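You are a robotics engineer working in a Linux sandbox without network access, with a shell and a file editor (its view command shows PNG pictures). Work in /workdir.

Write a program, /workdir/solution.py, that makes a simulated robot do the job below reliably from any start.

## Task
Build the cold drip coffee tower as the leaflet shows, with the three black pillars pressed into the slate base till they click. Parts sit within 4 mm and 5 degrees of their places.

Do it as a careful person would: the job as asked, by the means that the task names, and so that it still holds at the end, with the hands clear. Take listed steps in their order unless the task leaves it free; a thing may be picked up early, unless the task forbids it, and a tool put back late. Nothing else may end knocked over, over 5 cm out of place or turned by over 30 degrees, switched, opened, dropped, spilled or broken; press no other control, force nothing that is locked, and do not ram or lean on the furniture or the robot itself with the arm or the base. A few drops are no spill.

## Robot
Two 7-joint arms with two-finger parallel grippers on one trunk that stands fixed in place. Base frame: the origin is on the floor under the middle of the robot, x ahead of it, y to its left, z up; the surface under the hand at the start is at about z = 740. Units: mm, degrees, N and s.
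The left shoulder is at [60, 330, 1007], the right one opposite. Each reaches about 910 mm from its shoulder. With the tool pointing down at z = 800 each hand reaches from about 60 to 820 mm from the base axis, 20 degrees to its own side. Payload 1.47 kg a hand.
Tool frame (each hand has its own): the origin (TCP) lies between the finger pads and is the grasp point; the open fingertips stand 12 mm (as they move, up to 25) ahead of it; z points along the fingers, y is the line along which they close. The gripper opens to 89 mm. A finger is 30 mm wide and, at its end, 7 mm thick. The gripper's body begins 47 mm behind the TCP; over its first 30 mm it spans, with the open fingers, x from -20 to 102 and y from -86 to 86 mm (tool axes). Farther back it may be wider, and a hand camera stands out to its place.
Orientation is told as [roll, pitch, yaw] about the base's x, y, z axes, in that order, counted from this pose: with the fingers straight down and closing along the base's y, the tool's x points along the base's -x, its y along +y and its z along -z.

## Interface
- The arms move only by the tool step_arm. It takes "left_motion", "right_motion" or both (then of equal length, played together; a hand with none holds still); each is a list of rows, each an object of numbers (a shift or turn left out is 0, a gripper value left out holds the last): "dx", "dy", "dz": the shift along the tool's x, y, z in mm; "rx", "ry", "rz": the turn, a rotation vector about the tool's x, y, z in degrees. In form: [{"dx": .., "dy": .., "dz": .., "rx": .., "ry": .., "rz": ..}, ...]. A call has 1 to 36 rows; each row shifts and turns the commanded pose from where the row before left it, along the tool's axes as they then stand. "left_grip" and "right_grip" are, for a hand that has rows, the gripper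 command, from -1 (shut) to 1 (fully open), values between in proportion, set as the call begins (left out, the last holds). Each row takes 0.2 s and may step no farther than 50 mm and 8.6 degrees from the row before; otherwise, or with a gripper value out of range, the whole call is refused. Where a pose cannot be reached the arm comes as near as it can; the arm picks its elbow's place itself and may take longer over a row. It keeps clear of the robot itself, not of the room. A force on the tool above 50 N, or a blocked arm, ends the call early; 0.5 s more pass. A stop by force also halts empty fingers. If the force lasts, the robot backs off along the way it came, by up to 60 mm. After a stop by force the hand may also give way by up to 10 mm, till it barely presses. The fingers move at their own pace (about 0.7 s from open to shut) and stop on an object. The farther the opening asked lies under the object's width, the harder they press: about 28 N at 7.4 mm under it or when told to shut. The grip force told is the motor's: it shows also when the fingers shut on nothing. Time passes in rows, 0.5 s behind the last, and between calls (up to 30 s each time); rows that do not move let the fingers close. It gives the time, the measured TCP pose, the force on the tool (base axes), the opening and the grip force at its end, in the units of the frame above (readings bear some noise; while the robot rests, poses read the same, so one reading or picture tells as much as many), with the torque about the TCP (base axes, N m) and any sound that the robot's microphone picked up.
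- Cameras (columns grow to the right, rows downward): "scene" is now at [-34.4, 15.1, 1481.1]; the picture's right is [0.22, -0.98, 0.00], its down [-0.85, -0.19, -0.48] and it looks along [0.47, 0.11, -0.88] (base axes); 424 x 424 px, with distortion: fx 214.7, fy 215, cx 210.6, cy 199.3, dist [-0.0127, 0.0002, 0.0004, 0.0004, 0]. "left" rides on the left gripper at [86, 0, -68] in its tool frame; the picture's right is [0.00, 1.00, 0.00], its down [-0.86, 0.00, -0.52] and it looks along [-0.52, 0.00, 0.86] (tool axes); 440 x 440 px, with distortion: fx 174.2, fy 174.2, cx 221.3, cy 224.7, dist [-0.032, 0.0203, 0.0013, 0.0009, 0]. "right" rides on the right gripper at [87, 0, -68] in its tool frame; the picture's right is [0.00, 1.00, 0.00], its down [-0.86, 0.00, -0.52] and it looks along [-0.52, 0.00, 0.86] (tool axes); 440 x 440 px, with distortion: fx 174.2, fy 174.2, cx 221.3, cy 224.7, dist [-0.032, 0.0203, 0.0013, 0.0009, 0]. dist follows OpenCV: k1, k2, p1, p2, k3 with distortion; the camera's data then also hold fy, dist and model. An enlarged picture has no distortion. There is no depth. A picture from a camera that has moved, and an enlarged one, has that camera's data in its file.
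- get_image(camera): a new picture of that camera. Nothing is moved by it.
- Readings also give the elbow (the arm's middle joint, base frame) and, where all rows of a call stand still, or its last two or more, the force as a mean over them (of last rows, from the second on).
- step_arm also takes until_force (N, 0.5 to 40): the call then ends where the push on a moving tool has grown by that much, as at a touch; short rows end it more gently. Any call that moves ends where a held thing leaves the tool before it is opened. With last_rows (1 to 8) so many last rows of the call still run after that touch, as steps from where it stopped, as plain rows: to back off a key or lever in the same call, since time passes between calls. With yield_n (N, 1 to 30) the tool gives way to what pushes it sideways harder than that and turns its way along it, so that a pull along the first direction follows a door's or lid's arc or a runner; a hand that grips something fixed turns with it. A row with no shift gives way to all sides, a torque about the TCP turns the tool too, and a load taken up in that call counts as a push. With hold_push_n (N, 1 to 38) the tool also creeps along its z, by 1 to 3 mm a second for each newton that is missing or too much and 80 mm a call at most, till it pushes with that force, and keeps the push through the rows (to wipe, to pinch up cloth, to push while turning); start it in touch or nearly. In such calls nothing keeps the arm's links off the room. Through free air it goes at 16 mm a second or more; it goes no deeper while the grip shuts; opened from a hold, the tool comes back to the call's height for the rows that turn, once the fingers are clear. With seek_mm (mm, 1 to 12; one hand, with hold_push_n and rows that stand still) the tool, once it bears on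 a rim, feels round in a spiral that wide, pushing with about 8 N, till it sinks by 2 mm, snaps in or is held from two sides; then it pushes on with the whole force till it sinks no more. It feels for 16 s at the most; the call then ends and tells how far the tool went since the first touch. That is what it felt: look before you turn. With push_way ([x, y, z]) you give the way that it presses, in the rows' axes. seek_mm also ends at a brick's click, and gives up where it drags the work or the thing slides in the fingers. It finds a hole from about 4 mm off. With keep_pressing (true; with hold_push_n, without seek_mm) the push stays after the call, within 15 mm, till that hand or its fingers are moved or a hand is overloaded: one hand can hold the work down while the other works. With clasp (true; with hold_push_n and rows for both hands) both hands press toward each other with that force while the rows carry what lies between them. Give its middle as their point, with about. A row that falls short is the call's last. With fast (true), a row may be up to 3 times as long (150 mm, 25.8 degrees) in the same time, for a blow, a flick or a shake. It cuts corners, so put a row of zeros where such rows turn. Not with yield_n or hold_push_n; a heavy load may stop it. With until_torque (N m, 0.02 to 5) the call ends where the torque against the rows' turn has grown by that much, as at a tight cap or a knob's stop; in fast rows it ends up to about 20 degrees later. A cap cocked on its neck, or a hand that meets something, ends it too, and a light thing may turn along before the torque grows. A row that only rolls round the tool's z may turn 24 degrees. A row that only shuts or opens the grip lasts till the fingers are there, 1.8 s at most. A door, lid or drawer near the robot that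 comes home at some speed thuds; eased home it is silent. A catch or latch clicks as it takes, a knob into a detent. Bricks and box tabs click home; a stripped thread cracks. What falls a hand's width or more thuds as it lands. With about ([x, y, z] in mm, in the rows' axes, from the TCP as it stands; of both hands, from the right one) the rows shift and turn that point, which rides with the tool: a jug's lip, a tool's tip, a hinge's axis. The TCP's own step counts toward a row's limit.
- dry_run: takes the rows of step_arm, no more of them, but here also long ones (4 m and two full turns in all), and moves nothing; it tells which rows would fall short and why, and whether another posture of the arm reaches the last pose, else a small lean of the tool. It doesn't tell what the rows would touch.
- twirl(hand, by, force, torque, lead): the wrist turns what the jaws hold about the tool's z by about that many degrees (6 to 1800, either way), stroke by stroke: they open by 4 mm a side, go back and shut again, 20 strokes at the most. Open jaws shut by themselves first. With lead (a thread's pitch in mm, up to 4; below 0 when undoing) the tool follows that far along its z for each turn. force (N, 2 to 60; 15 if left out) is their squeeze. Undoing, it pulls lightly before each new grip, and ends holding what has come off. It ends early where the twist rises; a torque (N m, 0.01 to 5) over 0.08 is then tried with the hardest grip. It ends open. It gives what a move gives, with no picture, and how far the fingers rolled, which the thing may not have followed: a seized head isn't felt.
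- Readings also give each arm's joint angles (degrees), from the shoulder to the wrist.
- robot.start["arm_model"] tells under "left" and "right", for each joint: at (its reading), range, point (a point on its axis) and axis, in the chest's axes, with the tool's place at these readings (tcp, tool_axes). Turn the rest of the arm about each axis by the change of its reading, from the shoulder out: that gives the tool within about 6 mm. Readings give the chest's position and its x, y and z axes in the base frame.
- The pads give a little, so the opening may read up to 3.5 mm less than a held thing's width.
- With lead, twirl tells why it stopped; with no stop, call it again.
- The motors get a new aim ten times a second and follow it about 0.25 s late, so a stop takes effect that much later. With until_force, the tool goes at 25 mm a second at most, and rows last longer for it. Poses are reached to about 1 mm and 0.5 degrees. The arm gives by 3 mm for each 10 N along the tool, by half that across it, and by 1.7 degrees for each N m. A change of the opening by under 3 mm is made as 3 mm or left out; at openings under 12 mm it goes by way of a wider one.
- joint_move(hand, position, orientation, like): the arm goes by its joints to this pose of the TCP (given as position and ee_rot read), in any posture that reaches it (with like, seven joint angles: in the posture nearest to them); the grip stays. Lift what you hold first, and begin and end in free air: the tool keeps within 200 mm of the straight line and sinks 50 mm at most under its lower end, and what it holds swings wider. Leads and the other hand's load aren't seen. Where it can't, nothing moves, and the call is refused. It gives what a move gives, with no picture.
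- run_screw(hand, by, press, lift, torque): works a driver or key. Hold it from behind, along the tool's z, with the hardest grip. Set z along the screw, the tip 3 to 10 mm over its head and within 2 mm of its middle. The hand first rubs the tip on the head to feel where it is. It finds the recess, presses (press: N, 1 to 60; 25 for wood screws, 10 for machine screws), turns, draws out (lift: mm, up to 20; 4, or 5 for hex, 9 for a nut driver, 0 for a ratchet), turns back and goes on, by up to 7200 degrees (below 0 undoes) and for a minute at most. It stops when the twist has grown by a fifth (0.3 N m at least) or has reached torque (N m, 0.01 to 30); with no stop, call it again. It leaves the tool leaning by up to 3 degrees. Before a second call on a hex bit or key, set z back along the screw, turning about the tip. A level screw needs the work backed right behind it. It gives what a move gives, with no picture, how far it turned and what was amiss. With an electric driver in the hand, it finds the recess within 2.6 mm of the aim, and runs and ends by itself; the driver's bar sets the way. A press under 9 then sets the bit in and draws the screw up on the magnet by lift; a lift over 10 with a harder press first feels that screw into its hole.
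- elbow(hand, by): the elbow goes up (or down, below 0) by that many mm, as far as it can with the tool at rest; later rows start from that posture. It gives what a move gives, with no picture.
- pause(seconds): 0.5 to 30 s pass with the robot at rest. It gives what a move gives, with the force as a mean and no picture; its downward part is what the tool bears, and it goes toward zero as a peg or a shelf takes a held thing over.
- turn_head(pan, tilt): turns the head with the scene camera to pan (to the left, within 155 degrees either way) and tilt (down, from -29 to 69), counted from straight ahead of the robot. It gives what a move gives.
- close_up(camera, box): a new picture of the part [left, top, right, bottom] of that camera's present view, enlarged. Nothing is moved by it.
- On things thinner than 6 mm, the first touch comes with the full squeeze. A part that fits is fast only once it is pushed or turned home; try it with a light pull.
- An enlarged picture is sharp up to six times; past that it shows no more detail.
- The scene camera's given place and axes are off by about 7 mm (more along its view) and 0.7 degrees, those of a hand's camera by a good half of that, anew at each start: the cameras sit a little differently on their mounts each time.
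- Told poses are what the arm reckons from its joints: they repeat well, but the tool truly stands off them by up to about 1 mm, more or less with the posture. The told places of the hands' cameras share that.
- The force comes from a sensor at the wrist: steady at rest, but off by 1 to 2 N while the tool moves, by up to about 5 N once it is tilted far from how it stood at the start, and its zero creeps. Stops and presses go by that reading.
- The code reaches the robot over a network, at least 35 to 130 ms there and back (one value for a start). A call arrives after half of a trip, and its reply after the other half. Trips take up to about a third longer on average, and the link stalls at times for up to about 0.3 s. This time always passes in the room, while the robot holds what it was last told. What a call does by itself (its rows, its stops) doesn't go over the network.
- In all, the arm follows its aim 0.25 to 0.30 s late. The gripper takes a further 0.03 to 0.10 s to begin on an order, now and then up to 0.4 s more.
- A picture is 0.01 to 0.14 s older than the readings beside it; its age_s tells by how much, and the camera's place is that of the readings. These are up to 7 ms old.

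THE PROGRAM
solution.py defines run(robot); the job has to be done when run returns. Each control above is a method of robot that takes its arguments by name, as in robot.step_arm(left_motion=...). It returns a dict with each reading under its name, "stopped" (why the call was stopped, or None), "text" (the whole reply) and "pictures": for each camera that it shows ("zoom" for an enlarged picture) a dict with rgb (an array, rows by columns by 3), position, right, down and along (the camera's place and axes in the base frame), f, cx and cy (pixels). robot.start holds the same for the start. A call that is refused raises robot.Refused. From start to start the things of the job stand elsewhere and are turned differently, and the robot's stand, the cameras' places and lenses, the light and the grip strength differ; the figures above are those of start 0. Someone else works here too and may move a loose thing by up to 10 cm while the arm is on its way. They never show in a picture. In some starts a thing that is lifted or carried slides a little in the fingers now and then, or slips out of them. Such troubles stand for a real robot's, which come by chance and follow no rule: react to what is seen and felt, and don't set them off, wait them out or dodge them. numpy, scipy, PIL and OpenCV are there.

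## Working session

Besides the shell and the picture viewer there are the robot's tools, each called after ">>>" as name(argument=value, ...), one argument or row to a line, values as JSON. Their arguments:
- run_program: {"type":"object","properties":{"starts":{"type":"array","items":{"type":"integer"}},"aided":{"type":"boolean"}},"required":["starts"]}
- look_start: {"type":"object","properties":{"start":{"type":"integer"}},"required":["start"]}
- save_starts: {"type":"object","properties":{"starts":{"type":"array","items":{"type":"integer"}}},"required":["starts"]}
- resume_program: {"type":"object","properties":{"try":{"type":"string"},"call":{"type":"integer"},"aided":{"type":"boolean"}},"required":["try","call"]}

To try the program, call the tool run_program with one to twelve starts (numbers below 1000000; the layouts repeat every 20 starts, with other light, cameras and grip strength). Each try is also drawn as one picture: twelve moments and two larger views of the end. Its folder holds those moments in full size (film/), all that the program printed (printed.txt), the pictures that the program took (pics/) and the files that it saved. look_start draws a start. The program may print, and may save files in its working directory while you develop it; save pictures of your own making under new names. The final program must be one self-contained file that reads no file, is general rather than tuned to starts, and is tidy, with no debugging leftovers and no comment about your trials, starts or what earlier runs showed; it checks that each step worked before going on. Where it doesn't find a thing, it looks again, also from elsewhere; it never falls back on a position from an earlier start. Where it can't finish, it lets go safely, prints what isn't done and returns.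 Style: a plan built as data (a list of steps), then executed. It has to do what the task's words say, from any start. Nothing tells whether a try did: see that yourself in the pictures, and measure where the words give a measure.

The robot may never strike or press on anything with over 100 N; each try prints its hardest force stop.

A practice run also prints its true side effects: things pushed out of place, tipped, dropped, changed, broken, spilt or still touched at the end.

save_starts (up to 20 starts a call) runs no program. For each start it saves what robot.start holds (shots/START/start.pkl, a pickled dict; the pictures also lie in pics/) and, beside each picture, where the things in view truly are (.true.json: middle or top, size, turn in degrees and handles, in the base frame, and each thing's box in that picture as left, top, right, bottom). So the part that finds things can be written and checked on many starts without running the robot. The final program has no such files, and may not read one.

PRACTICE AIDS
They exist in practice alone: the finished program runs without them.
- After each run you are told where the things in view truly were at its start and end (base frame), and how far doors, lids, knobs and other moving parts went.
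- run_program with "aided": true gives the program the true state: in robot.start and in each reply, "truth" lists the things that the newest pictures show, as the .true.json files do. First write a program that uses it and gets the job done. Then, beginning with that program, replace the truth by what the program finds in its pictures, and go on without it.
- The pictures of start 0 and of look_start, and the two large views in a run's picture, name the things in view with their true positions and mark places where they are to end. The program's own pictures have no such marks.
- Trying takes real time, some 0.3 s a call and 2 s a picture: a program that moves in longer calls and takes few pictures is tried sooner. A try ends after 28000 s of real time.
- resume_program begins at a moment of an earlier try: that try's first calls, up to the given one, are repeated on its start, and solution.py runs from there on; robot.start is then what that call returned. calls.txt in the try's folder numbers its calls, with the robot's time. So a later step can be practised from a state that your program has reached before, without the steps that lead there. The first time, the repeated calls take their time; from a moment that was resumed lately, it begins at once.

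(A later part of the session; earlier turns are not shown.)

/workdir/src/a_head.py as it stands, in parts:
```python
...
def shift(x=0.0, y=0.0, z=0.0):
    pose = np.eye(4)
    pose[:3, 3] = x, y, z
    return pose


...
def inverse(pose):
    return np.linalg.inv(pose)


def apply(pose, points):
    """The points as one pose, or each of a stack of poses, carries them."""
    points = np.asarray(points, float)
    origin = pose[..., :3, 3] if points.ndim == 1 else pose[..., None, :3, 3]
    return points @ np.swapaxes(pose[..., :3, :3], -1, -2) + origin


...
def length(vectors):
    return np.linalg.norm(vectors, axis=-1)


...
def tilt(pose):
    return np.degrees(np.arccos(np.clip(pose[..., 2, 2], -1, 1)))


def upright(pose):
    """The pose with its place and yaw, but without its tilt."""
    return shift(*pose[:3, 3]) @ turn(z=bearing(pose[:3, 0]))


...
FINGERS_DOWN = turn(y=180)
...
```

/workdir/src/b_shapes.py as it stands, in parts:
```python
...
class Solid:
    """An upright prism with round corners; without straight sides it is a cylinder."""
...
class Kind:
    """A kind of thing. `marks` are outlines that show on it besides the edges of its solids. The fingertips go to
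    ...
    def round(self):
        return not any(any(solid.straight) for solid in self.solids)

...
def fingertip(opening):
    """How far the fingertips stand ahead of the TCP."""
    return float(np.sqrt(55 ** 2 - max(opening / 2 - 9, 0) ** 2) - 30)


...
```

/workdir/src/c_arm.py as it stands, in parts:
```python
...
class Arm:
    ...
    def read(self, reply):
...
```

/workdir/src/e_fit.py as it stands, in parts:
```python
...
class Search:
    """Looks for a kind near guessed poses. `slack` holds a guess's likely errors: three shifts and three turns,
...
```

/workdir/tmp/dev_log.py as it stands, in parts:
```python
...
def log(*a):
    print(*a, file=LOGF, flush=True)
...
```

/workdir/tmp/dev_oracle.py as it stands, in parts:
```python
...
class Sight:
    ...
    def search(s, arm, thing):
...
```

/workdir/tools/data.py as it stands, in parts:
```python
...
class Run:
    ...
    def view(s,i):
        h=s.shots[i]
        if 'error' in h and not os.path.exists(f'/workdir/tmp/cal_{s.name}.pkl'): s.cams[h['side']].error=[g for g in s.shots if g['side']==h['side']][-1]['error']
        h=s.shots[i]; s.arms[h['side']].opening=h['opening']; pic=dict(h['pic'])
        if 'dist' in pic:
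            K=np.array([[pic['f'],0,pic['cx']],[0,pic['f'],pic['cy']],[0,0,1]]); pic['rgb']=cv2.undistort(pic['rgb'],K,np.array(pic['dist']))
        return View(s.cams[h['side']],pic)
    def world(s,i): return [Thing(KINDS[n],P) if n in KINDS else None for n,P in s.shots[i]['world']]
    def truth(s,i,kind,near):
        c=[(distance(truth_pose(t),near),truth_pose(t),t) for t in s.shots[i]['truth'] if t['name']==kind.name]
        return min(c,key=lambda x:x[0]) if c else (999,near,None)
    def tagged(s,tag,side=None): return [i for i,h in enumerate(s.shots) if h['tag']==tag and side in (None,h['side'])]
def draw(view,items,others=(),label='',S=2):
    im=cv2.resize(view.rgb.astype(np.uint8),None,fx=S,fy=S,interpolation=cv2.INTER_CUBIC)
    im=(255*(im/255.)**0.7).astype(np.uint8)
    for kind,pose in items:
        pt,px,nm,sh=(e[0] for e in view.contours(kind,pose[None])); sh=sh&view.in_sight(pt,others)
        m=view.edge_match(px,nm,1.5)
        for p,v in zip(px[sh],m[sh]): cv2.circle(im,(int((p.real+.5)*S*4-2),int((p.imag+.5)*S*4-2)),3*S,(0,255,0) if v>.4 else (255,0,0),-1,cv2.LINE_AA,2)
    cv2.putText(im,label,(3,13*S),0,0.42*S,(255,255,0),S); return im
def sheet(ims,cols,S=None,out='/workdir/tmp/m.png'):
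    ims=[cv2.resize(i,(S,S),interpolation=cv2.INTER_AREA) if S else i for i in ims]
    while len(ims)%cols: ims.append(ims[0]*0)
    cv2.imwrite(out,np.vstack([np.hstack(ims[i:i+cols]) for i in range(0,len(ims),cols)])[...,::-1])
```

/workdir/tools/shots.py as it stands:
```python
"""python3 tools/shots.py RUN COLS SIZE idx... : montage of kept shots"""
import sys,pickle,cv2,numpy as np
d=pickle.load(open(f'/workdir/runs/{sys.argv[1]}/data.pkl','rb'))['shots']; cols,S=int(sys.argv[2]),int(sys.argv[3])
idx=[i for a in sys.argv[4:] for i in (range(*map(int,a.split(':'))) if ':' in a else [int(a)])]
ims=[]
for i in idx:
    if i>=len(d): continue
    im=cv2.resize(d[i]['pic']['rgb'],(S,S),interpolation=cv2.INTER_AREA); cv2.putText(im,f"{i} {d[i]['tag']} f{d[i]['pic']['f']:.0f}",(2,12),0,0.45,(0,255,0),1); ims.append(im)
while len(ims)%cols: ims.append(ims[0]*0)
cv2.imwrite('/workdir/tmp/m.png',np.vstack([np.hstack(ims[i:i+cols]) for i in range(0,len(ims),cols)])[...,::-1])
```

```bash
cd /workdir && cat > tools/loaderr.py <<'EOF'
"""error of the load against its carrier just before it is set in, in the tool's heading frame (x toward the camera)"""
import sys,re,numpy as np,collections
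D=collections.defaultdict(list)
V=lambda s:np.array([float(x) for x in s.replace(',',' ').split()])
for run in sys.argv[1:]:
    L=open(run+'/log.txt').read().split('\n'); see=None
    for i,l in enumerate(L):
        m=re.match(r'  #\d+ [\d.]+ ([lr]) n\d+ .*?\[([-\d., ]+)\] \[([-\d., ]+)\] F',l)
        if m: rot=V(m[3]); side=m[1]; see=[]
        m=re.match(r'\s+see\[\d+\] (.*) share ([\d.]+) .* err \[(.*?)\]',l)
        if m and see is not None and float(m[2])>.33: see.append(V(m[3]))
        m=re.match(r'\s+load\[(\d+)\] (.*) moved \[(.*?)\] tilt ([\d.]+) err \[(.*?)\] ttilt (\d+)',l)
        if m and see:
            a=np.radians(rot[2]+180); R=np.array([[np.cos(a),np.sin(a),0],[-np.sin(a),np.cos(a),0],[0,0,1]])
            D[m[2]].append((run[-4:],int(m[1]),R@V(m[5]),R@np.mean(see,0),float(m[4]),int(m[6])))
np.set_printoptions(precision=1,suppress=True)
for k,v in D.items():
    e=np.array([x[2] for x in v]); c=np.array([x[3] for x in v])
    print(f'{k:13s} n{len(v)} load mean',e.mean(0),'sd',e.std(0),'| carrier',c.mean(0),'sd',c.std(0),'| rel',(e-c).mean(0),'sd',(e-c).std(0),'max',np.linalg.norm((e-c)[:,:2],axis=1).max().round(1))
if len(sys.argv)<12:
  for x in D['black pillar']+D['brass pillar']:
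    if np.linalg.norm((x[2]-x[3])[:2])>1.6: print(x[0],x[1],x[2],x[3],x[4:])
EOF
python3 tools/loaderr.py runs/017_*; grep -h "camera" runs/017_*/log.txt | cut -c1-110
```

```text
glass beaker  n8 load mean [-0.1 -0.2  0.2] sd [0.4 0.6 0.5] | carrier [ 0.1 -0.3  0.2] sd [0.5 0.5 0.3] | rel [-0.2  0.1  0. ] sd [0.5 0.4 0.3] max 1.1
black pillar  n25 load mean [-0.9 -0.1  0.1] sd [0.8 1.  0.4] | carrier [-0.  -0.1 -0. ] sd [0.8 0.7 0.3] | rel [-0.9  0.   0.2] sd [0.6 0.7 0.5] max 2.6
walnut deck   n16 load mean [-0.3 -0.2  0.4] sd [0.8 0.9 0.4] | carrier [ 0.  -0.   0.4] sd [0.9 0.6 0.7] | rel [-0.3 -0.2  0.1] sd [0.5 1.  0.6] max 2.0
grounds cup   n8 load mean [ 0.  -0.1  0.3] sd [0.3 0.4 0.7] | carrier [ 0.1 -0.2  0.8] sd [0.4 0.6 0.4] | rel [-0.1  0.1 -0.5] sd [0.4 0.4 0.6] max 0.9
drip screen   n8 load mean [-0.7 -0.2 -0.3] sd [0.4 0.7 0.7] | carrier [-0.  -0.2  0.2] sd [0.2 0.7 0.5] | rel [-0.7  0.  -0.4] sd [0.4 0.4 0.6] max 1.2
brass pillar  n25 load mean [-0.2 -0.2  0.6] sd [0.7 0.6 0.9] | carrier [ 0.1 -0.2  0.3] sd [0.5 0.8 0.5] | rel [-0.3  0.   0.4] sd [0.6 0.5 0.9] max 1.6
water tank    n8 load mean [-0.1 -0.2  0.5] sd [0.4 0.5 0.5] | carrier [ 0.1 -0.3  0.7] sd [0.4 0.7 0.4] | rel [-0.1  0.1 -0.2] sd [0.3 0.5 0.4] max 1.0
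tank lid      n8 load mean [ 0.1 -0.2  0.6] sd [0.3 0.5 0.7] | carrier [-0.2 -0.7  0.3] sd [0.2 0.5 0.4] | rel [0.3 0.4 0.4] sd [0.3 0.5 0.6] max 1.4
1001 34 [-2.4 -0.6 -0.8] [ 0.2 -0.2 -0.5] (0.4, 0)
1002 36 [-0.6  1.8  0.9] [ 0.2 -0.1  0.1] (0.0, 0)
1007 30 [-2.6 -2.5  0.4] [-1.6 -0.8 -0.1] (0.8, 1)
1007 36 [-1.6  0.1  0.9] [-0.2  1.1 -0.1] (0.2, 0)
1013 34 [-1.3  1.1 -0.5] [0.2 1.5 0.2] (0.2, 0)
1009 67 [-1.3  0.1  0. ] [ 0.1 -0.7  0. ] (0.2, 0)
  camera [-4.1 -0.6  7. ] [ 0.55  0.23 -0.01] base err [-0.   0.5 -0.2] ttilt 0
  camera [ 2.9 -1.  -8.6] [-0.26 -0.12  0.01] base err [-0.3  0.1 -0.3] ttilt 0
  camera [-4.3 -1.8 -0.1] [-0.26  0.25  0.06] base err [ 0.5 -1.1  0. ] ttilt 0
  camera [3.5 1.1 2.3] [-0.3  -0.2  -0.01] base err [0.6 0.4 0. ] ttilt 0
  camera [-2.5 -1.5  3.1] [-0.52 -0.32 -0.08] base err [ 0.4 -0.8  0.6] ttilt 0
  camera [-7.5  2.5  3.8] [ 0.12 -0.11 -0.04] base err [-0.8 -1.1  0.2] ttilt 0
  camera [-1.2  1.4 -6.4] [-0.02  0.3   0.03] base err [-0.2  0.4 -0.1] ttilt 0
  camera [1.6 0.1 7.2] [-0.14  0.26  0.04] base err [-0.5 -0.1  0.1] ttilt 0
  camera [-1.4 -3.5 -1.4] [ 0.1  -0.23 -0.  ] base err [-0.4 -0.8 -0.1] ttilt 0
  camera [ 0.7 -0.7  2.6] [0.65 0.18 0.06] base err [ 0.9 -1.  -0. ] ttilt 0
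  camera [-7.1  2.7 -1.2] [0.17 0.33 0.06] base err [ 0.5 -0.2  0.1] ttilt 0
  camera [ 2.3 -2.  -8.3] [-0.46  0.04  0.01] base err [ 0.2 -0.1  0.1] ttilt 0
  camera [-3.   1.5  0.1] [-0.04 -0.01 -0.04] base err [1.2 0.2 0.2] ttilt 0
  camera [-1.2  3.9 -5.4] [-0.22  0.41  0.05] base err [0.7 1.3 0. ] ttilt 0
  camera [-2.3  3.1 -3.1] [ 0.2  -0.37 -0.07] base err [-0.4 -0.2 -0. ] ttilt 0
  camera [-2.1 -4.9 -5. ] [ 0.03 -0.41 -0.07] base err [ 0.5  0.3 -0.1] ttilt 0
```

```bash
cd /workdir && cat > tmp/v6.py <<'EOF'
exec(open('tools/data.py').read())
ims=[]
for name,i in (('017_start1001',34),('017_start1007',36),('017_start1016',None)):
    R=Run(name)
    if i is None: i=[k for k in R.tagged('measure_load') if R.shots[k]['world'][R.shots[k]['load']][0]=='black pillar'][1]
    v=R.view(i); h=R.shots[i]; t=R.world(i)[h['load']]; tool=v.hand.pose
    pads=tool@shift(z=fingertip(h['opening'])-12)
    m=Search(t.kind,[v],(2.5,.8,1.5,.5,2.5,.5),pivot=inverse(t.pose)@pads).run(t.pose)
    print(m.share,len(v.rgb),v.focal)
    ims.append(draw(v,[(t.kind,m.pose)],[],name,S=2)[:,220:660])
sheet(ims,3)
EOF
python3 tmp/v6.py
```

```text
0.49979294850844147 440 466.6
0.5871000249220413 440 419.3
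0.5466758583436394 440 444.2
```

View /workdir/tmp/m.png

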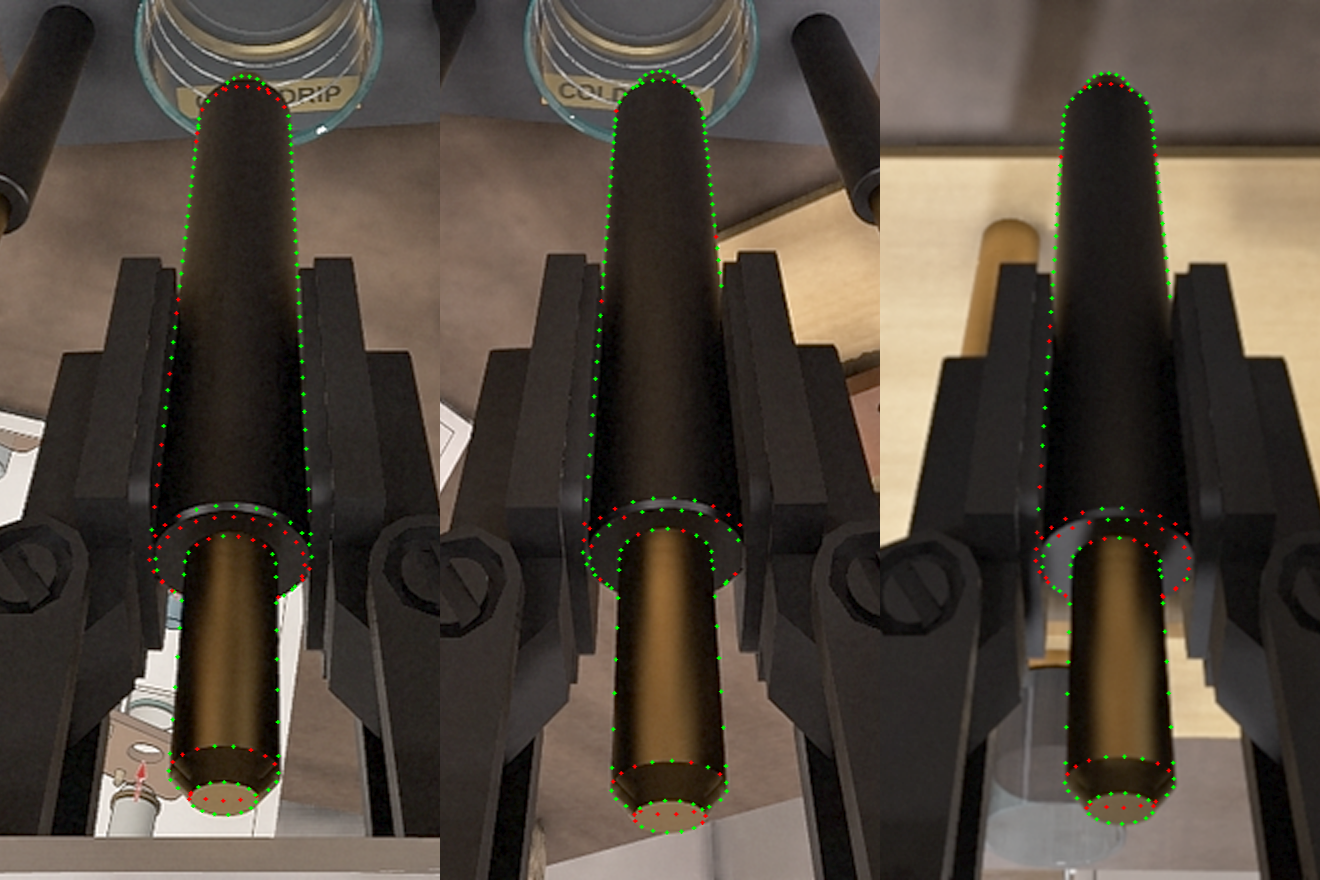

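```bash
cd /workdir && cat > tmp/v7.py <<'EOF'
exec(open('tools/data.py').read())
which=sys.argv[1]; C=[]
for d in sorted(glob.glob('runs/017_*')):
    R=Run(d[5:])
    for i in R.tagged('measure_load'):
        h=R.shots[i]
        if h['world'][h['load']][0]!=which or 'put' not in h['stack']: continue
        v=R.view(i); t=R.world(i)[h['load']]; tool=v.hand.pose; pads=tool@shift(z=fingertip(h['opening'])-12)
        _,_,tr=R.truth(i,t.kind,t.pose)
        if tilt(t.pose)<3: C.append((v,t.pose,pads,tool,np.array(tr['centre'])))
def mk(p):
    if which=='black pillar': return Kind(which,(Solid(p['z0'],12,p['r0'],'brass'),Solid(p['zb'],p['zt'],p['r'],'black',bevel=p['b']),Solid(p['zt'],p['top'],p['rp'],'brass',bevel=p['bp'])))
    return Kind(which,(Solid(p['zb'],p['zt'],p['r'],'brass',bevel=p['b']),Solid(p['zt'],p['top'],p['rp'],'brass',bevel=p['bp'])))
P=dict(z0=0,r0=5,zb=12,zt=107,r=9,b=.8,top=130,rp=5,bp=2) if which=='black pillar' else dict(zb=0,zt=85,r=9,b=.8,top=99,rp=5,bp=2)
H=P['top']/2
def ev(p):
    k=mk(p); out=[]
    for v,pose,pads,tool,c in C:
        m=Search(k,[v],(2.5,.8,1.5,.5,2.5,.5),pivot=inverse(pose)@pads).run(pose)
        a=upright(tool@FINGERS_DOWN)[:3,:3].T*[[-1],[-1],[1]]
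        out.append([m.share,*a@(apply(m.pose,(0,0,H))-c)])
    out=np.array(out); return out.mean(0),out.std(0)
best=ev(P); print(len(C),best)
for n,st in [('bp',.3),('rp',.1),('b',.25),('r',.1),('zt',.5),('zb',.7),('z0',.7),('r0',.4)]*2:
    if n not in P: continue
    for sg in (1,-1):
        ok=False
        while True:
            q=dict(P); q[n]=round(P[n]+sg*st,2); r=ev(q)
            if r[0][0]>best[0][0]+.001: P,best,ok=q,r,True; print(n,P[n],best[0].round(3),best[1][1:],flush=True)
            else: break
        if ok: break
print(P)
EOF
(timeout 550 python3 tmp/v7.py "black pillar" > tmp/o1.txt 2>&1 & timeout 550 python3 tmp/v7.py "brass pillar" > tmp/o2.txt 2>&1; wait); cat tmp/o1.txt tmp/o2.txt
```

```text
25 (array([ 0.53, -0.81, -0.03,  0.21]), array([0.08, 0.82, 0.95, 0.63]))
b 0.55 [ 0.56 -0.83 -0.06  0.21] [0.86 1.   0.66]
b 0.3 [ 0.56 -0.98 -0.06  0.09] [0.86 1.   0.67]
r 8.9 [ 0.57 -0.79 -0.05  0.18] [0.88 1.01 0.66]
r 8.8 [ 0.58 -0.46 -0.05  0.23] [1.16 1.01 0.5 ]
zb 11.3 [ 0.59 -0.58 -0.05  0.26] [1.11 1.01 0.57]
z0 0.7 [ 0.59 -0.57 -0.05  0.26] [1.11 1.01 0.57]
{'z0': 0.7, 'r0': 5, 'zb': 11.3, 'zt': 107, 'r': 8.8, 'b': 0.3, 'top': 130, 'rp': 5, 'bp': 2}
25 (array([ 0.59, -0.17, -0.23,  0.64]), array([0.06, 0.68, 0.64, 0.84]))
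bp 2.3 [ 0.6  -0.13 -0.22  0.81] [0.7  0.65 0.79]
b 0.55 [ 0.63 -0.12 -0.22  0.74] [0.65 0.65 0.75]
r 8.9 [ 0.63  0.1  -0.22  0.95] [0.65 0.65 0.76]
{'zb': 0, 'zt': 85, 'r': 8.9, 'b': 0.55, 'top': 99, 'rp': 5, 'bp': 2.3}
```

```bash
cd /workdir && cat > tools/seeks.py <<'EOF'
"""for each black press: shift of the tool from first touch to the end, in the heading frame (x toward the camera), torque at 8 N"""
import sys,re,numpy as np
V=lambda s:np.array([float(x) for x in s.replace(',',' ').split()])
np.set_printoptions(precision=1,suppress=True); A=[]
for run in sys.argv[1:]:
    L=open(run+'/log.txt').read().split('\n')
    for i,l in enumerate(L):
        if not l.startswith('PRESS_HOME'): continue
        rows=[];seek='';j=i-1
        for l in [L[i-1]]+L[i+1:]:
            if l.startswith('SEEK'): continue
            m=re.match(r'  #\d+ [\d.]+ ([lr]) n\d+ .*?\[([-\d., ]+)\] \[([-\d., ]+)\] F \[(.*?)\] M \[(.*?)\]',l)
            if not m or '_grip' in l: break
            rows.append((V(m[2]),V(m[3]),V(m[4]),V(m[5]),'snap' in l)); s=re.search(r'first touch: \[(.*?)\]',l)
            if s: seek=V(s[1])
        a=np.radians(rows[0][1][2]+180); R=np.array([[np.cos(a),np.sin(a),0],[-np.sin(a),np.cos(a),0],[0,0,1]])
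        foot=lambda r:r[0]+97*np.radians([-r[1][1],r[1][0],0])@np.array([[np.cos(a-np.pi),np.sin(a-np.pi),0],[-np.sin(a-np.pi),np.cos(a-np.pi),0],[0,0,1]])
        if any(r[4] for r in rows):
            d=R@(foot(rows[-1])-foot(rows[0])); A.append(d)
            if len(seek): print(run[-9:],'seek',R@seek,'net',d,'F',R@rows[2][2],R@rows[3][2])
print(len(A),np.mean(A,0),np.std(A,0))
EOF
python3 tools/seeks.py runs/014_* runs/015_* runs/016_* runs/017_*; short(){ sed -E 's/ J \[[^]]*\]//; s/stopped in row [0-9]+ \((left|right) hand\)://' | cut -c1-${1:-200}; }; awk '/^CARRY_OUT first brass/{f=1} /^CARRY_OUT second brass/{f=0} f' runs/017_start1006/log.txt | short 170 | grep -v "^  #.*n[23] " | head -48
```

```text
14_start3 seek [ 0.5  0.4 -5.8] net [ -0.5   0.5 -12.8] F [-0.6  1.7  3.3] [-0.7  2.5  5.9]
6_start19 seek [-1.1  1.5 -5.7] net [ -1.6   0.7 -15. ] F [-1.  -1.1  3.7] [-1.1 -2.2  7.6]
start1004 seek [ 1.3 -0.1 -5.7] net [  1.5   0.3 -13.9] F [-0.4  0.8  3.6] [-0.3  0.8  6.5]
start1004 seek [-0.8  0.8 -5.5] net [ -0.7  -0.3 -15.7] F [-0.7 -0.7  4.4] [-0.7 -1.5  7.8]
start1007 seek [-0.3 -4.7 -7.1] net [  0.8  -1.6 -13.5] F [ 0.1 -1.2  3.9] [ 0.3 -2.5  7.6]
start1009 seek [-3.8 -1.5 -5.4] net [ -3.9  -1.  -15.1] F [-0.5 -2.   4.3] [-0.8 -3.1  7.8]
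51 [  0.3  -0.1 -14.8] [1.1 0.7 1.1]
CARRY_OUT first brass pillar 
    chose right lean 32 at [621. -58. 798.] tilt 0
  #240 522.3 r n1 {'right_grip': -0.06} [590.0, 131.4, 973.3] [0.2, 12.8, -140.4] F [0.3, 0.4, 0.3] M [-0.07, 0.04, -0.01] op 41.4 
  #241 525.4 r n12  [624.1, -64.7, 893.5] [0.2, 32.0, -60.0] F [0.2, 0.7, 1.4] M [-0.19, -0.01, 0.04] op 41.4 
  #242 525.4 close_up right
    see[59] brass pillar share 0.71 n171 col 0.72 moved [-0.3 -0.8  0.1] tilt 0.2 err [-0.5  0.8  0.6] ttilt 0 0s
  #244 530.7 r n17 {'until_force': 6} [624.3, -65.1, 814.7] [0.2, 31.9, -60.1] F [0.1, 0.5, 1.2] M [-0.14, -0.02, 0.02] op 41.4 
  #245 531.9 r n1 {'right_grip': -1.0} [624.2, -65.2, 814.9] [0.1, 31.9, -60.1] F [-0.1, 0.5, 1.2] M [-0.17, 0.0, 0.04] op 18.1 
  #246 534.3 r n9 {'until_force': 10} [623.6, -64.9, 843.2] [0.2, 31.9, -60.1] F [0.0, 0.7, 1.5] M [-0.18, -0.02, 0.03] op 17.8 
  #247 534.3 close_up right
    load[60] brass pillar moved [  0.4  -0.7 -26. ] tilt 0.2 err [-0.4  1.4  3. ] ttilt 0
  #248 539.3 r n4  [623.4, -64.3, 884.1] [0.2, 31.9, -60.1] F [0.4, 0.6, 0.2] M [-0.14, 0.01, 0.04] op 17.0 
  #249 542.7 r n14  [607.0, 131.4, 1048.0] [0.2, 32.6, -140.0] F [0.0, 0.6, 0.1] M [-0.12, 0.05, -0.05] op 17.0 
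  #250 542.7 close_up right
    see[61] black pillar share 0.70 n42 col 0.25 moved [ 1.2 -0.1  0. ] tilt 0.3 err [-0.4  1.3  0.5] ttilt 0 1s
  #251 542.7 close_up right
    load[62] brass pillar moved [ 0.2  0.2 -0.1] tilt 1.3 err [0.3 0.9 3.8] ttilt 1
  #252 548.4 r n5  [647.0, 163.0, 1007.0] [0.0, 31.6, -140.1] F [0.5, 0.2, 0.0] M [-0.07, 0.1, 0.0] op 17.0 
  #253 550.4 r n7 {'until_force': 6} [646.7, 163.8, 978.3] [0.0, 31.6, -140.1] F [0.0, 0.5, -0.2] M [-0.1, 0.03, -0.05] op 17.0 
LOWER right  
  #255 555.0 r n18 {'until_force': 3.5} [648.2, 162.0, 965.9] [-0.2, 31.3, -140.2] F [0.9, 0.7, 1.1] M [-0.11, 0.04, -0.03] op 17.0  touch
  #256 556.4 r n4  [648.3, 162.2, 965.8] [-0.2, 31.5, -140.2] F [0.3, 0.1, 3.8] M [-0.12, 0.08, -0.02] op 17.0 
  #257 558.0 r n5  [647.9, 162.0, 978.1] [-0.3, 31.2, -140.2] F [0.5, 0.7, -0.4] M [-0.11, 0.08, -0.03] op 17.0 
LOWER right  
  #260 563.5 r n18 {'until_force': 3.5} [650.1, 162.8, 965.8] [-0.3, 31.3, -139.7] F [0.6, 0.6, 1.1] M [-0.09, 0.06, -0.03] op 17.0  touch
  #261 564.9 r n4  [650.1, 162.9, 965.8] [-0.2, 31.4, -139.7] F [0.0, 0.2, 3.8] M [-0.13, 0.09, -0.04] op 17.0 
  #262 566.5 r n5  [650.0, 162.6, 978.5] [-0.3, 31.3, -139.7] F [0.7, 0.5, 0.0] M [-0.1, 0.12, -0.02] op 17.0 
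LOWER right  
  #267 574.1 r n18 {'until_force': 3.5} [646.7, 164.1, 965.8] [0.1, 31.7, -140.0] F [1.4, 0.5, 1.2] M [-0.1, 0.06, -0.02] op 17.0  touch
  #268 575.5 r n4  [646.9, 164.1, 965.8] [0.1, 31.8, -140.0] F [0.8, 0.0, 3.9] M [-0.13, 0.14, -0.01] op 17.0 
  #269 577.2 r n5  [646.4, 164.2, 977.9] [0.1, 31.7, -140.1] F [0.3, 0.7, 0.0] M [-0.13, 0.08, -0.04] op 17.0 
LOWER right  
  #272 582.7 r n18 {'until_force': 3.5} [648.3, 160.6, 965.8] [-0.3, 31.4, -140.2] F [1.3, 1.0, 1.4] M [-0.08, 0.06, -0.02] op 17.0  touch
  #273 584.1 r n4  [648.0, 160.7, 965.8] [-0.2, 31.5, -140.2] F [0.6, 0.1, 4.3] M [-0.11, 0.06, -0.02] op 17.0 
  #274 585.7 r n5  [647.6, 160.8, 977.9] [-0.3, 31.2, -140.2] F [0.7, 0.5, -0.4] M [-0.09, 0.09, -0.02] op 17.0 
FAILURE in put the first brass pillar does not go into its place
BACK_OFF 
  #275 587.3 r n0 {'seconds': 1} [647.6, 160.8, 977.8] [-0.3, 31.2, -140.2] F [0.7, 0.6, -0.5] M [-0.1, 0.09, -0.03] op 17.0 
  #276 588.8 r n0 {'seconds': 1} [647.6, 160.8, 977.8] [-0.3, 31.2, -140.2] F [0.6, 0.6, -0.4] M [-0.1, 0.09, -0.03] op 17.0 
  #277 588.8 close_up right
    load[63] brass pillar moved [-1.  -0.1 -0.5] tilt 0.8 err [-0.1  0.8  2.9] ttilt 1
  #278 593.6 r n7 {'until_force': 10} [647.8, 160.6, 1007.7] [-0.3, 31.3, -140.2] F [0.5, 0.7, -0.4] M [-0.12, 0.08, -0.04] op 17.0 
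CARRY_OUT first brass pillar 
  #279 595.5 r n5  [617.2, 123.6, 1047.9] [0.0, 31.6, -129.8] F [0.4, 0.7, 0.1] M [-0.15, 0.09, -0.03] op 17.0 
  #280 595.5 close_up right
    see[64] black pillar share 0.65 n42 col 0.22 moved [-2.  -1.6  0. ] tilt 0.3 err [-0.4  0.7  0.5] ttilt 1 1s
  #281 595.5 close_up right
    load[65] brass pillar moved [ 0.3  0.1 -0.4] tilt 0.5 err [-0.6  1.3  2.7] ttilt 0
```

```bash
cd /workdir && short(){ sed -E 's/ J \[[^]]*\]//; s/stopped in row [0-9]+ \((left|right) hand\)://' | cut -c1-${1:-200}; }; awk '/^CARRY_OUT first black/{f=1} /^CARRY_OUT second black/{f=0} f' runs/017_start1009/log.txt | short 250 | sed -n '9,60p'; grep -h "misplaced" runs/017_*/log.txt | awk '{print $2}' | sort -n | tail -12 | tr '\n' ' '; sed -n 1,14p runs/017_start1006/log.txt | short 160 | grep -v "^  #"
```

```text
  #59 164.9 l n2  [528.6, 228.0, 923.4] [-0.1, 0.0, 34.8] F [-0.5, 0.0, 0.3] M [0.0, -0.09, 0.0] op 42.3 
  #60 168.9 l n17 {'until_force': 6} [528.4, 227.9, 847.9] [0.0, 0.0, 34.7] F [-0.5, 0.1, 0.7] M [-0.01, -0.08, 0.01] op 42.3 
  #61 169.9 l n2  [527.3, 227.7, 848.0] [-0.1, 0.0, 34.7] F [-0.2, 0.0, 0.4] M [0.0, -0.04, 0.01] op 42.3 
  #62 171.2 l n1 {'left_grip': -1.0} [527.3, 227.7, 848.0] [-0.1, 0.0, 34.7] F [-0.1, 0.1, 0.4] M [-0.02, -0.02, 0.01] op 18.0 
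  #63 173.6 l n9 {'until_force': 10} [527.8, 227.9, 875.6] [-0.1, 0.0, 34.7] F [-0.3, 0.0, 0.0] M [-0.01, -0.04, 0.0] op 18.0 
  #64 173.6 close_up left
    load[20] black pillar moved [0.4 0.4 0.3] tilt 0.5 err [ 0.2  0.2 -0.1] ttilt 1
  #65 180.7 l n3  [527.8, 227.8, 895.2] [-0.1, 0.0, 34.7] F [-0.5, -0.1, -0.1] M [0.01, -0.08, 0.0] op 18.0 
  #66 183.7 l n12  [427.4, 39.2, 963.2] [0.3, -0.1, 60.2] F [-0.2, -0.2, 0.1] M [0.03, -0.04, 0.01] op 18.0 
  #67 183.7 close_up left
    see[21] slate base share 0.70 n320 col 0.68 moved [-0.1  0.2 -0.1] tilt 0.0 err [ 0.5 -0.  -0.2] ttilt 0 0s
  #68 183.7 close_up left
    load[22] black pillar moved [-0.1  0.2 -0.4] tilt 0.2 err [0.4 1.1 0.1] ttilt 0
  #69 190.9 l n5  [403.1, -3.8, 931.0] [0.3, 0.2, 60.1] F [-0.3, 0.1, 0.1] M [-0.01, -0.06, 0.0] op 18.0 
  #70 192.3 l n4  [402.4, -3.8, 894.7] [0.2, 0.2, 60.1] F [-0.2, 0.4, 0.1] M [-0.06, -0.03, 0.01] op 18.0 
  #71 194.3 l n7 {'until_force': 6} [402.9, -4.5, 865.7] [0.3, 0.2, 60.1] F [-0.4, 0.0, 0.0] M [0.01, -0.08, 0.01] op 18.0 
  #72 195.4 l n2  [401.9, -4.4, 865.7] [0.2, 0.2, 60.1] F [-0.2, 0.2, 0.3] M [-0.02, -0.04, 0.01] op 18.0 
PRESS_HOME left  
  #73 197.4 l n15 {'until_force': 3.5} [402.2, -4.6, 860.8] [0.3, 0.2, 60.1] F [-0.5, 0.3, 0.2] M [0.02, -0.04, 0.01] op 18.0  touch
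  #74 198.5 l n2  [402.3, -4.7, 860.8] [0.4, 0.2, 60.1] F [-1.5, 1.4, 4.3] M [0.07, 0.04, 0.01] op 18.0 
  #75 199.5 l n2  [402.7, -5.0, 860.8] [0.4, 0.1, 60.1] F [-2.3, 2.3, 7.8] M [0.13, 0.09, 0.01] op 18.0 
  #76 200.6 l n2  [402.6, -4.8, 860.5] [0.3, 0.1, 60.1] F [-1.9, 2.4, 10.5] M [0.14, 0.11, 0.02] op 18.0 
  #77 201.7 l n2  [402.1, -4.6, 860.3] [0.2, 0.2, 60.1] F [0.2, 0.3, -0.3] M [-0.03, -0.03, 0.02] op 18.0 
SEEK left
  #78 214.8 l n5 {'hold_push_n': 6, 'seek_mm': 4} [403.0, -0.7, 850.4] [0.2, -0.1, 60.1] F [0.0, -0.4, 0.4] M [-0.03, -0.15, 0.0] op 18.0 the left tool went since the first touch: [0.6, 4.0, -5.4] heard: snap  it sank and bears again, or is held from
  #79 215.9 l n2  [403.3, -0.8, 850.6] [0.5, 0.1, 60.2] F [0.4, 0.5, 2.8] M [0.0, -0.16, 0.03] op 18.0 
  #80 216.9 l n2  [403.2, -0.8, 850.6] [0.4, 0.1, 60.2] F [0.9, 0.4, 2.9] M [-0.01, -0.18, 0.02] op 18.0 
  #81 218.0 l n1 {'left_grip': -0.06} [403.3, -0.9, 849.5] [0.8, 0.4, 60.2] F [-0.3, 0.0, -0.1] M [0.0, -0.07, 0.01] op 41.7 
  #82 221.4 l n14  [403.7, -0.2, 924.4] [0.8, 0.4, 60.2] F [-0.3, -0.2, 0.3] M [0.02, -0.06, 0.01] op 41.7 
STRAIGHTEN left first black pillar black pillar 
  #83 221.4 close_up left
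    see[23] slate base share 0.60 n283 col 0.56 moved [ 0.1  0.1 -0. ] tilt 0.0 err [ 0.6  0.1 -0.2] ttilt 0 0s
  #84 221.4 close_up left
    see[24] black pillar share 0.52 n174 col 0.69 moved [0.9 0.6 0.1] tilt 0.4 err [ 1.   2.6 -0.4] ttilt 2 0s
    misplaced 5.5
  #85 223.8 l n2  [404.3, 0.8, 923.9] [0.5, 0.8, 60.2] F [-0.1, -0.1, 0.4] M [0.01, -0.01, 0.01] op 41.7 
  #86 227.6 l n16 {'until_force': 6} [402.9, 0.3, 850.5] [0.5, 0.8, 60.2] F [-0.2, 0.4, 0.4] M [-0.06, -0.05, 0.01] op 41.7 
  #87 228.6 l n2  [404.4, 0.2, 850.6] [0.5, 0.8, 60.2] F [-0.3, 0.2, 0.2] M [-0.03, -0.06, 0.01] op 41.7 
  #88 229.9 l n1 {'left_grip': -1.0} [404.4, 0.2, 850.6] [0.5, 0.8, 60.2] F [-0.4, 0.0, 0.3] M [-0.02, -0.11, 0.0] op 18.0 
  #89 231.9 l n7  [401.6, -4.4, 850.6] [0.2, 0.2, 60.2] F [2.0, 1.5, 0.4] M [0.06, -0.23, 0.0] op 18.0 
  #90 233.0 l n2  [401.8, -4.4, 850.6] [0.3, 0.3, 60.2] F [1.1, 0.9, 0.2] M [0.0, -0.16, -0.01] op 18.0 
  #91 234.2 l n1 {'left_grip': -0.06} [401.5, -4.5, 850.5] [0.6, -0.1, 60.2] F [-0.3, 0.3, -0.1] M [-0.06, -0.06, 0.01] op 41.7 
  #92 237.7 l n14  [401.3, -4.0, 925.0] [0.5, -0.1, 60.2] F [-0.3, 0.2, 0.1] M [-0.03, -0.04, 0.0] op 41.7 
  #93 237.7 close_up left
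    see[25] slate base share 0.63 n281 col 0.54 moved [-0.   0.4 -0. ] tilt 0.0 err [ 0.6  0.4 -0.2] ttilt 0 0s
  #94 237.7 close_up left
    see[26] black pillar share 0.61 n173 col 0.68 moved [-0.4 -0.9 -0.1] tilt 1.4 err [ 0.2  1.2 -0.5] ttilt 2 0s
    misplaced 3.1
  #95 239.9 l n2  [399.0, -5.5, 924.8] [0.4, -1.1, 60.3] F [-0.5, 0.3, 0.3] M [-0.05, -0.07, -0.01] op 41.7 
  #96 243.7 l n16 {'until_force': 6} [398.7, -5.3, 849.9] [0.4, -1.1, 60.3] F [-0.3, 0.1, 0.5] M [-0.03, -0.06, 0.01] op 41.7 
  #97 244.7 l n2  [401.0, -6.1, 849.9] [0.4, -1.1, 60.3] F [-0.2, 0.2, 0.4] M [-0.03, -0.05, 0.01] op 41.7 
  #98 246.0 l n1 {'left_grip': -1.0} [400.9, -6.1, 849.9] [0.4, -1.1, 60.3] F [-0.2, 0.2, 0.4] M [-0.05, -0.08, 0.0] op 18.0 
2.2 2.2 2.3 2.5 2.5 2.7 3.1 3.1 3.1 3.5 4.2 5.5 SURVEY    
    see[1] bamboo rack board share 0.51 n255 col 0.43 at [ 623.7 -154.   744.2] tilt 0.0 err [   1.7 -533.    -6.8] ttilt 0 2s
    see[1] bamboo rack board share 0.38 n274 col 0.22 at [ 338.3 -176.8  748.6] tilt 0.0 err [-283.7 -555.8   -2.4] ttilt 0 2s
    see[1] slate base share 0.22 n453 col 0.09 at [ 641.3 -227.4  754.9] tilt 0.0 err [ 5.010e+01 -3.608e+02 -1.000e-01] ttilt 0 5s
FAILURE in survey the base is not to be seen
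SURVEY    
```

```bash
cd /workdir && grep -h -m3 "see\[" runs/017_*/log.txt runs/016_*/log.txt | awk '{printf "%s ", ($3=="base")?$5"\n":$6}'; python3 tools/shots.py 017_start1006 4 330 0 1 2 3; sed -n 14,24p runs/017_start1006/log.txt | grep see | cut -c1-120
```

```text
0.53 0.76 0.63
 0.63 0.76 0.67
 0.56 0.67 0.51
 0.51 0.38 0.22
 0.58 0.78 0.59
 0.64 0.59 0.50
 0.58 0.73 0.61
 0.60 0.64 0.51
 0.67 0.55 0.57
 0.58 0.74 0.57
 0.64 0.76 0.49
 0.62 0.66 0.56
     see[3] bamboo rack board share 0.62 n264 col 0.41 at [625.6 383.7 745.7] tilt 0.0  2s
    see[3] bamboo rack board share 0.48 n307 col 0.46 at [ 624.  -155.6  747. ] tilt 0.0  2s
    see[3] slate base share 0.45 n712 col 0.26 at [594.7 134.9 753.1] tilt 0.0 err [ 0.8  0.4 -1.9] ttilt 0 5s
```

View /workdir/tmp/m.png

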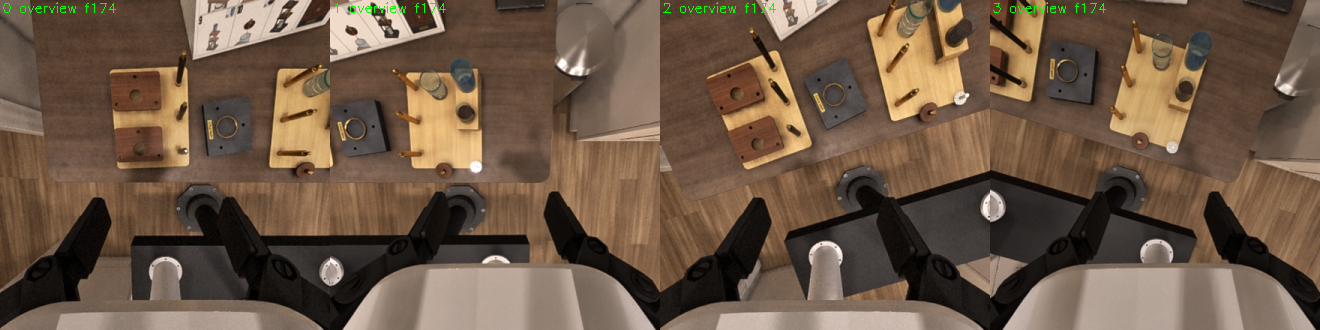

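```bash
cd /workdir && cat > tmp/v8.py <<'EOF'
exec(open('tools/data.py').read())
which='black pillar'; C=[]
for d in sorted(glob.glob('runs/017_*'))+sorted(glob.glob('runs/016_*')):
    R=Run(d[5:])
    for i in R.tagged('measure_load'):
        h=R.shots[i]
        if h['world'][h['load']][0]!=which or 'put' not in h['stack'] or 'fetch' not in R.shots[i-2]['stack']: continue
        v=R.view(i); t=R.world(i)[h['load']]; tool=v.hand.pose; pads=tool@shift(z=fingertip(h['opening'])-12)
        _,_,tr=R.truth(i,t.kind,t.pose)
        first=tool@R.shots[i-2]['hold']; v0=R.view(i-2)
        b=R.world(i)[0].pose; tb=[x for x in h['truth'] if x['name']=='slate base']
        if tilt(t.pose)<3 and tb: C.append((v,first,pads,tool,np.array(tr['centre']),apply(b,(0,7.5,15))-tb[0]['centre']))
def mk(p): return Kind(which,(Solid(p['z0'],12,p['r0'],'brass'),Solid(p['zb'],p['zt'],p['r'],'black',bevel=p['b']),Solid(p['zt'],p['top'],p['rp'],'brass',bevel=p['bp'])))
P=dict(z0=0,r0=5,zb=12,zt=107,r=9,b=.8,top=130,rp=5,bp=2)
def ev(label,p,slack,n):
    k=mk({**P,**p}); out=[]
    for v,pose,pads,tool,c,be in C:
        for _ in range(n): m=Search(k,[v],slack,pivot=inverse(pose)@pads).run(pose); pose=m.pose
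        a=upright(tool@FINGERS_DOWN)[:3,:3].T*[[-1],[-1],[1]]
        out.append([m.share if n else 0,*a@(apply(pose,(0,0,65))-c-be),*(a@(apply(pose,(0,0,0))-c-be))[:2]])
    out=np.array(out); print(f'{label:22s} share {out[:,0].mean():.2f} mid',out.mean(0)[1:4],out.std(0)[1:4],'foot',out.mean(0)[4:],out.std(0)[4:],'max',length(out[:,4:]).max().round(1),flush=True)
print(len(C)); S=(2.5,.8,1.5,.5,2.5,.5)
ev('prior only',{},S,0); ev('now x1',{},S,1); ev('now x2',{},S,2)
ev('b.4 x2',dict(b=.4),S,2); ev('b.4 r8.9 x2',dict(b=.4,r=8.9),S,2); ev('b.4 r8.85 x2',dict(b=.4,r=8.85),S,2)
ev('b.4 r8.9 z0.6',dict(b=.4,r=8.9,z0=.6),S,2)
ev('b.4 r8.9 tight',dict(b=.4,r=8.9),(1,.8,.6,.5,.8,.5),2)
EOF
python3 tmp/v8.py
```

```text
33
prior only             share 0.00 mid [-0.48  0.49  0.24] [1.01 0.65 2.86] foot [-0.59  0.49] [1.22 0.9 ] max 3.5
now x1                 share 0.54 mid [-0.86 -0.01  0.58] [0.67 0.64 2.77] foot [-0.9   0.03] [0.73 0.66] max 3.3
now x2                 share 0.54 mid [-0.82 -0.04  0.62] [0.6  0.65 2.75] foot [-0.88  0.02] [0.67 0.64] max 2.8
b.4 x2                 share 0.56 mid [-0.98 -0.03  0.44] [0.53 0.65 2.77] foot [-0.86  0.03] [0.57 0.64] max 2.2
b.4 r8.9 x2            share 0.57 mid [-0.72 -0.02  0.58] [0.55 0.65 2.75] foot [-0.63  0.05] [0.55 0.64] max 2.1
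b.4 r8.85 x2           share 0.57 mid [-0.59 -0.02  0.65] [0.57 0.65 2.74] foot [-0.52  0.05] [0.57 0.64] max 2.1
b.4 r8.9 z0.6          share 0.57 mid [-0.7  -0.02  0.55] [0.55 0.65 2.76] foot [-0.54  0.05] [0.56 0.64] max 2.2
b.4 r8.9 tight         share 0.57 mid [-0.73 -0.02  0.53] [0.62 0.65 2.78] foot [-0.65  0.05] [0.64 0.64] max 2.2
```

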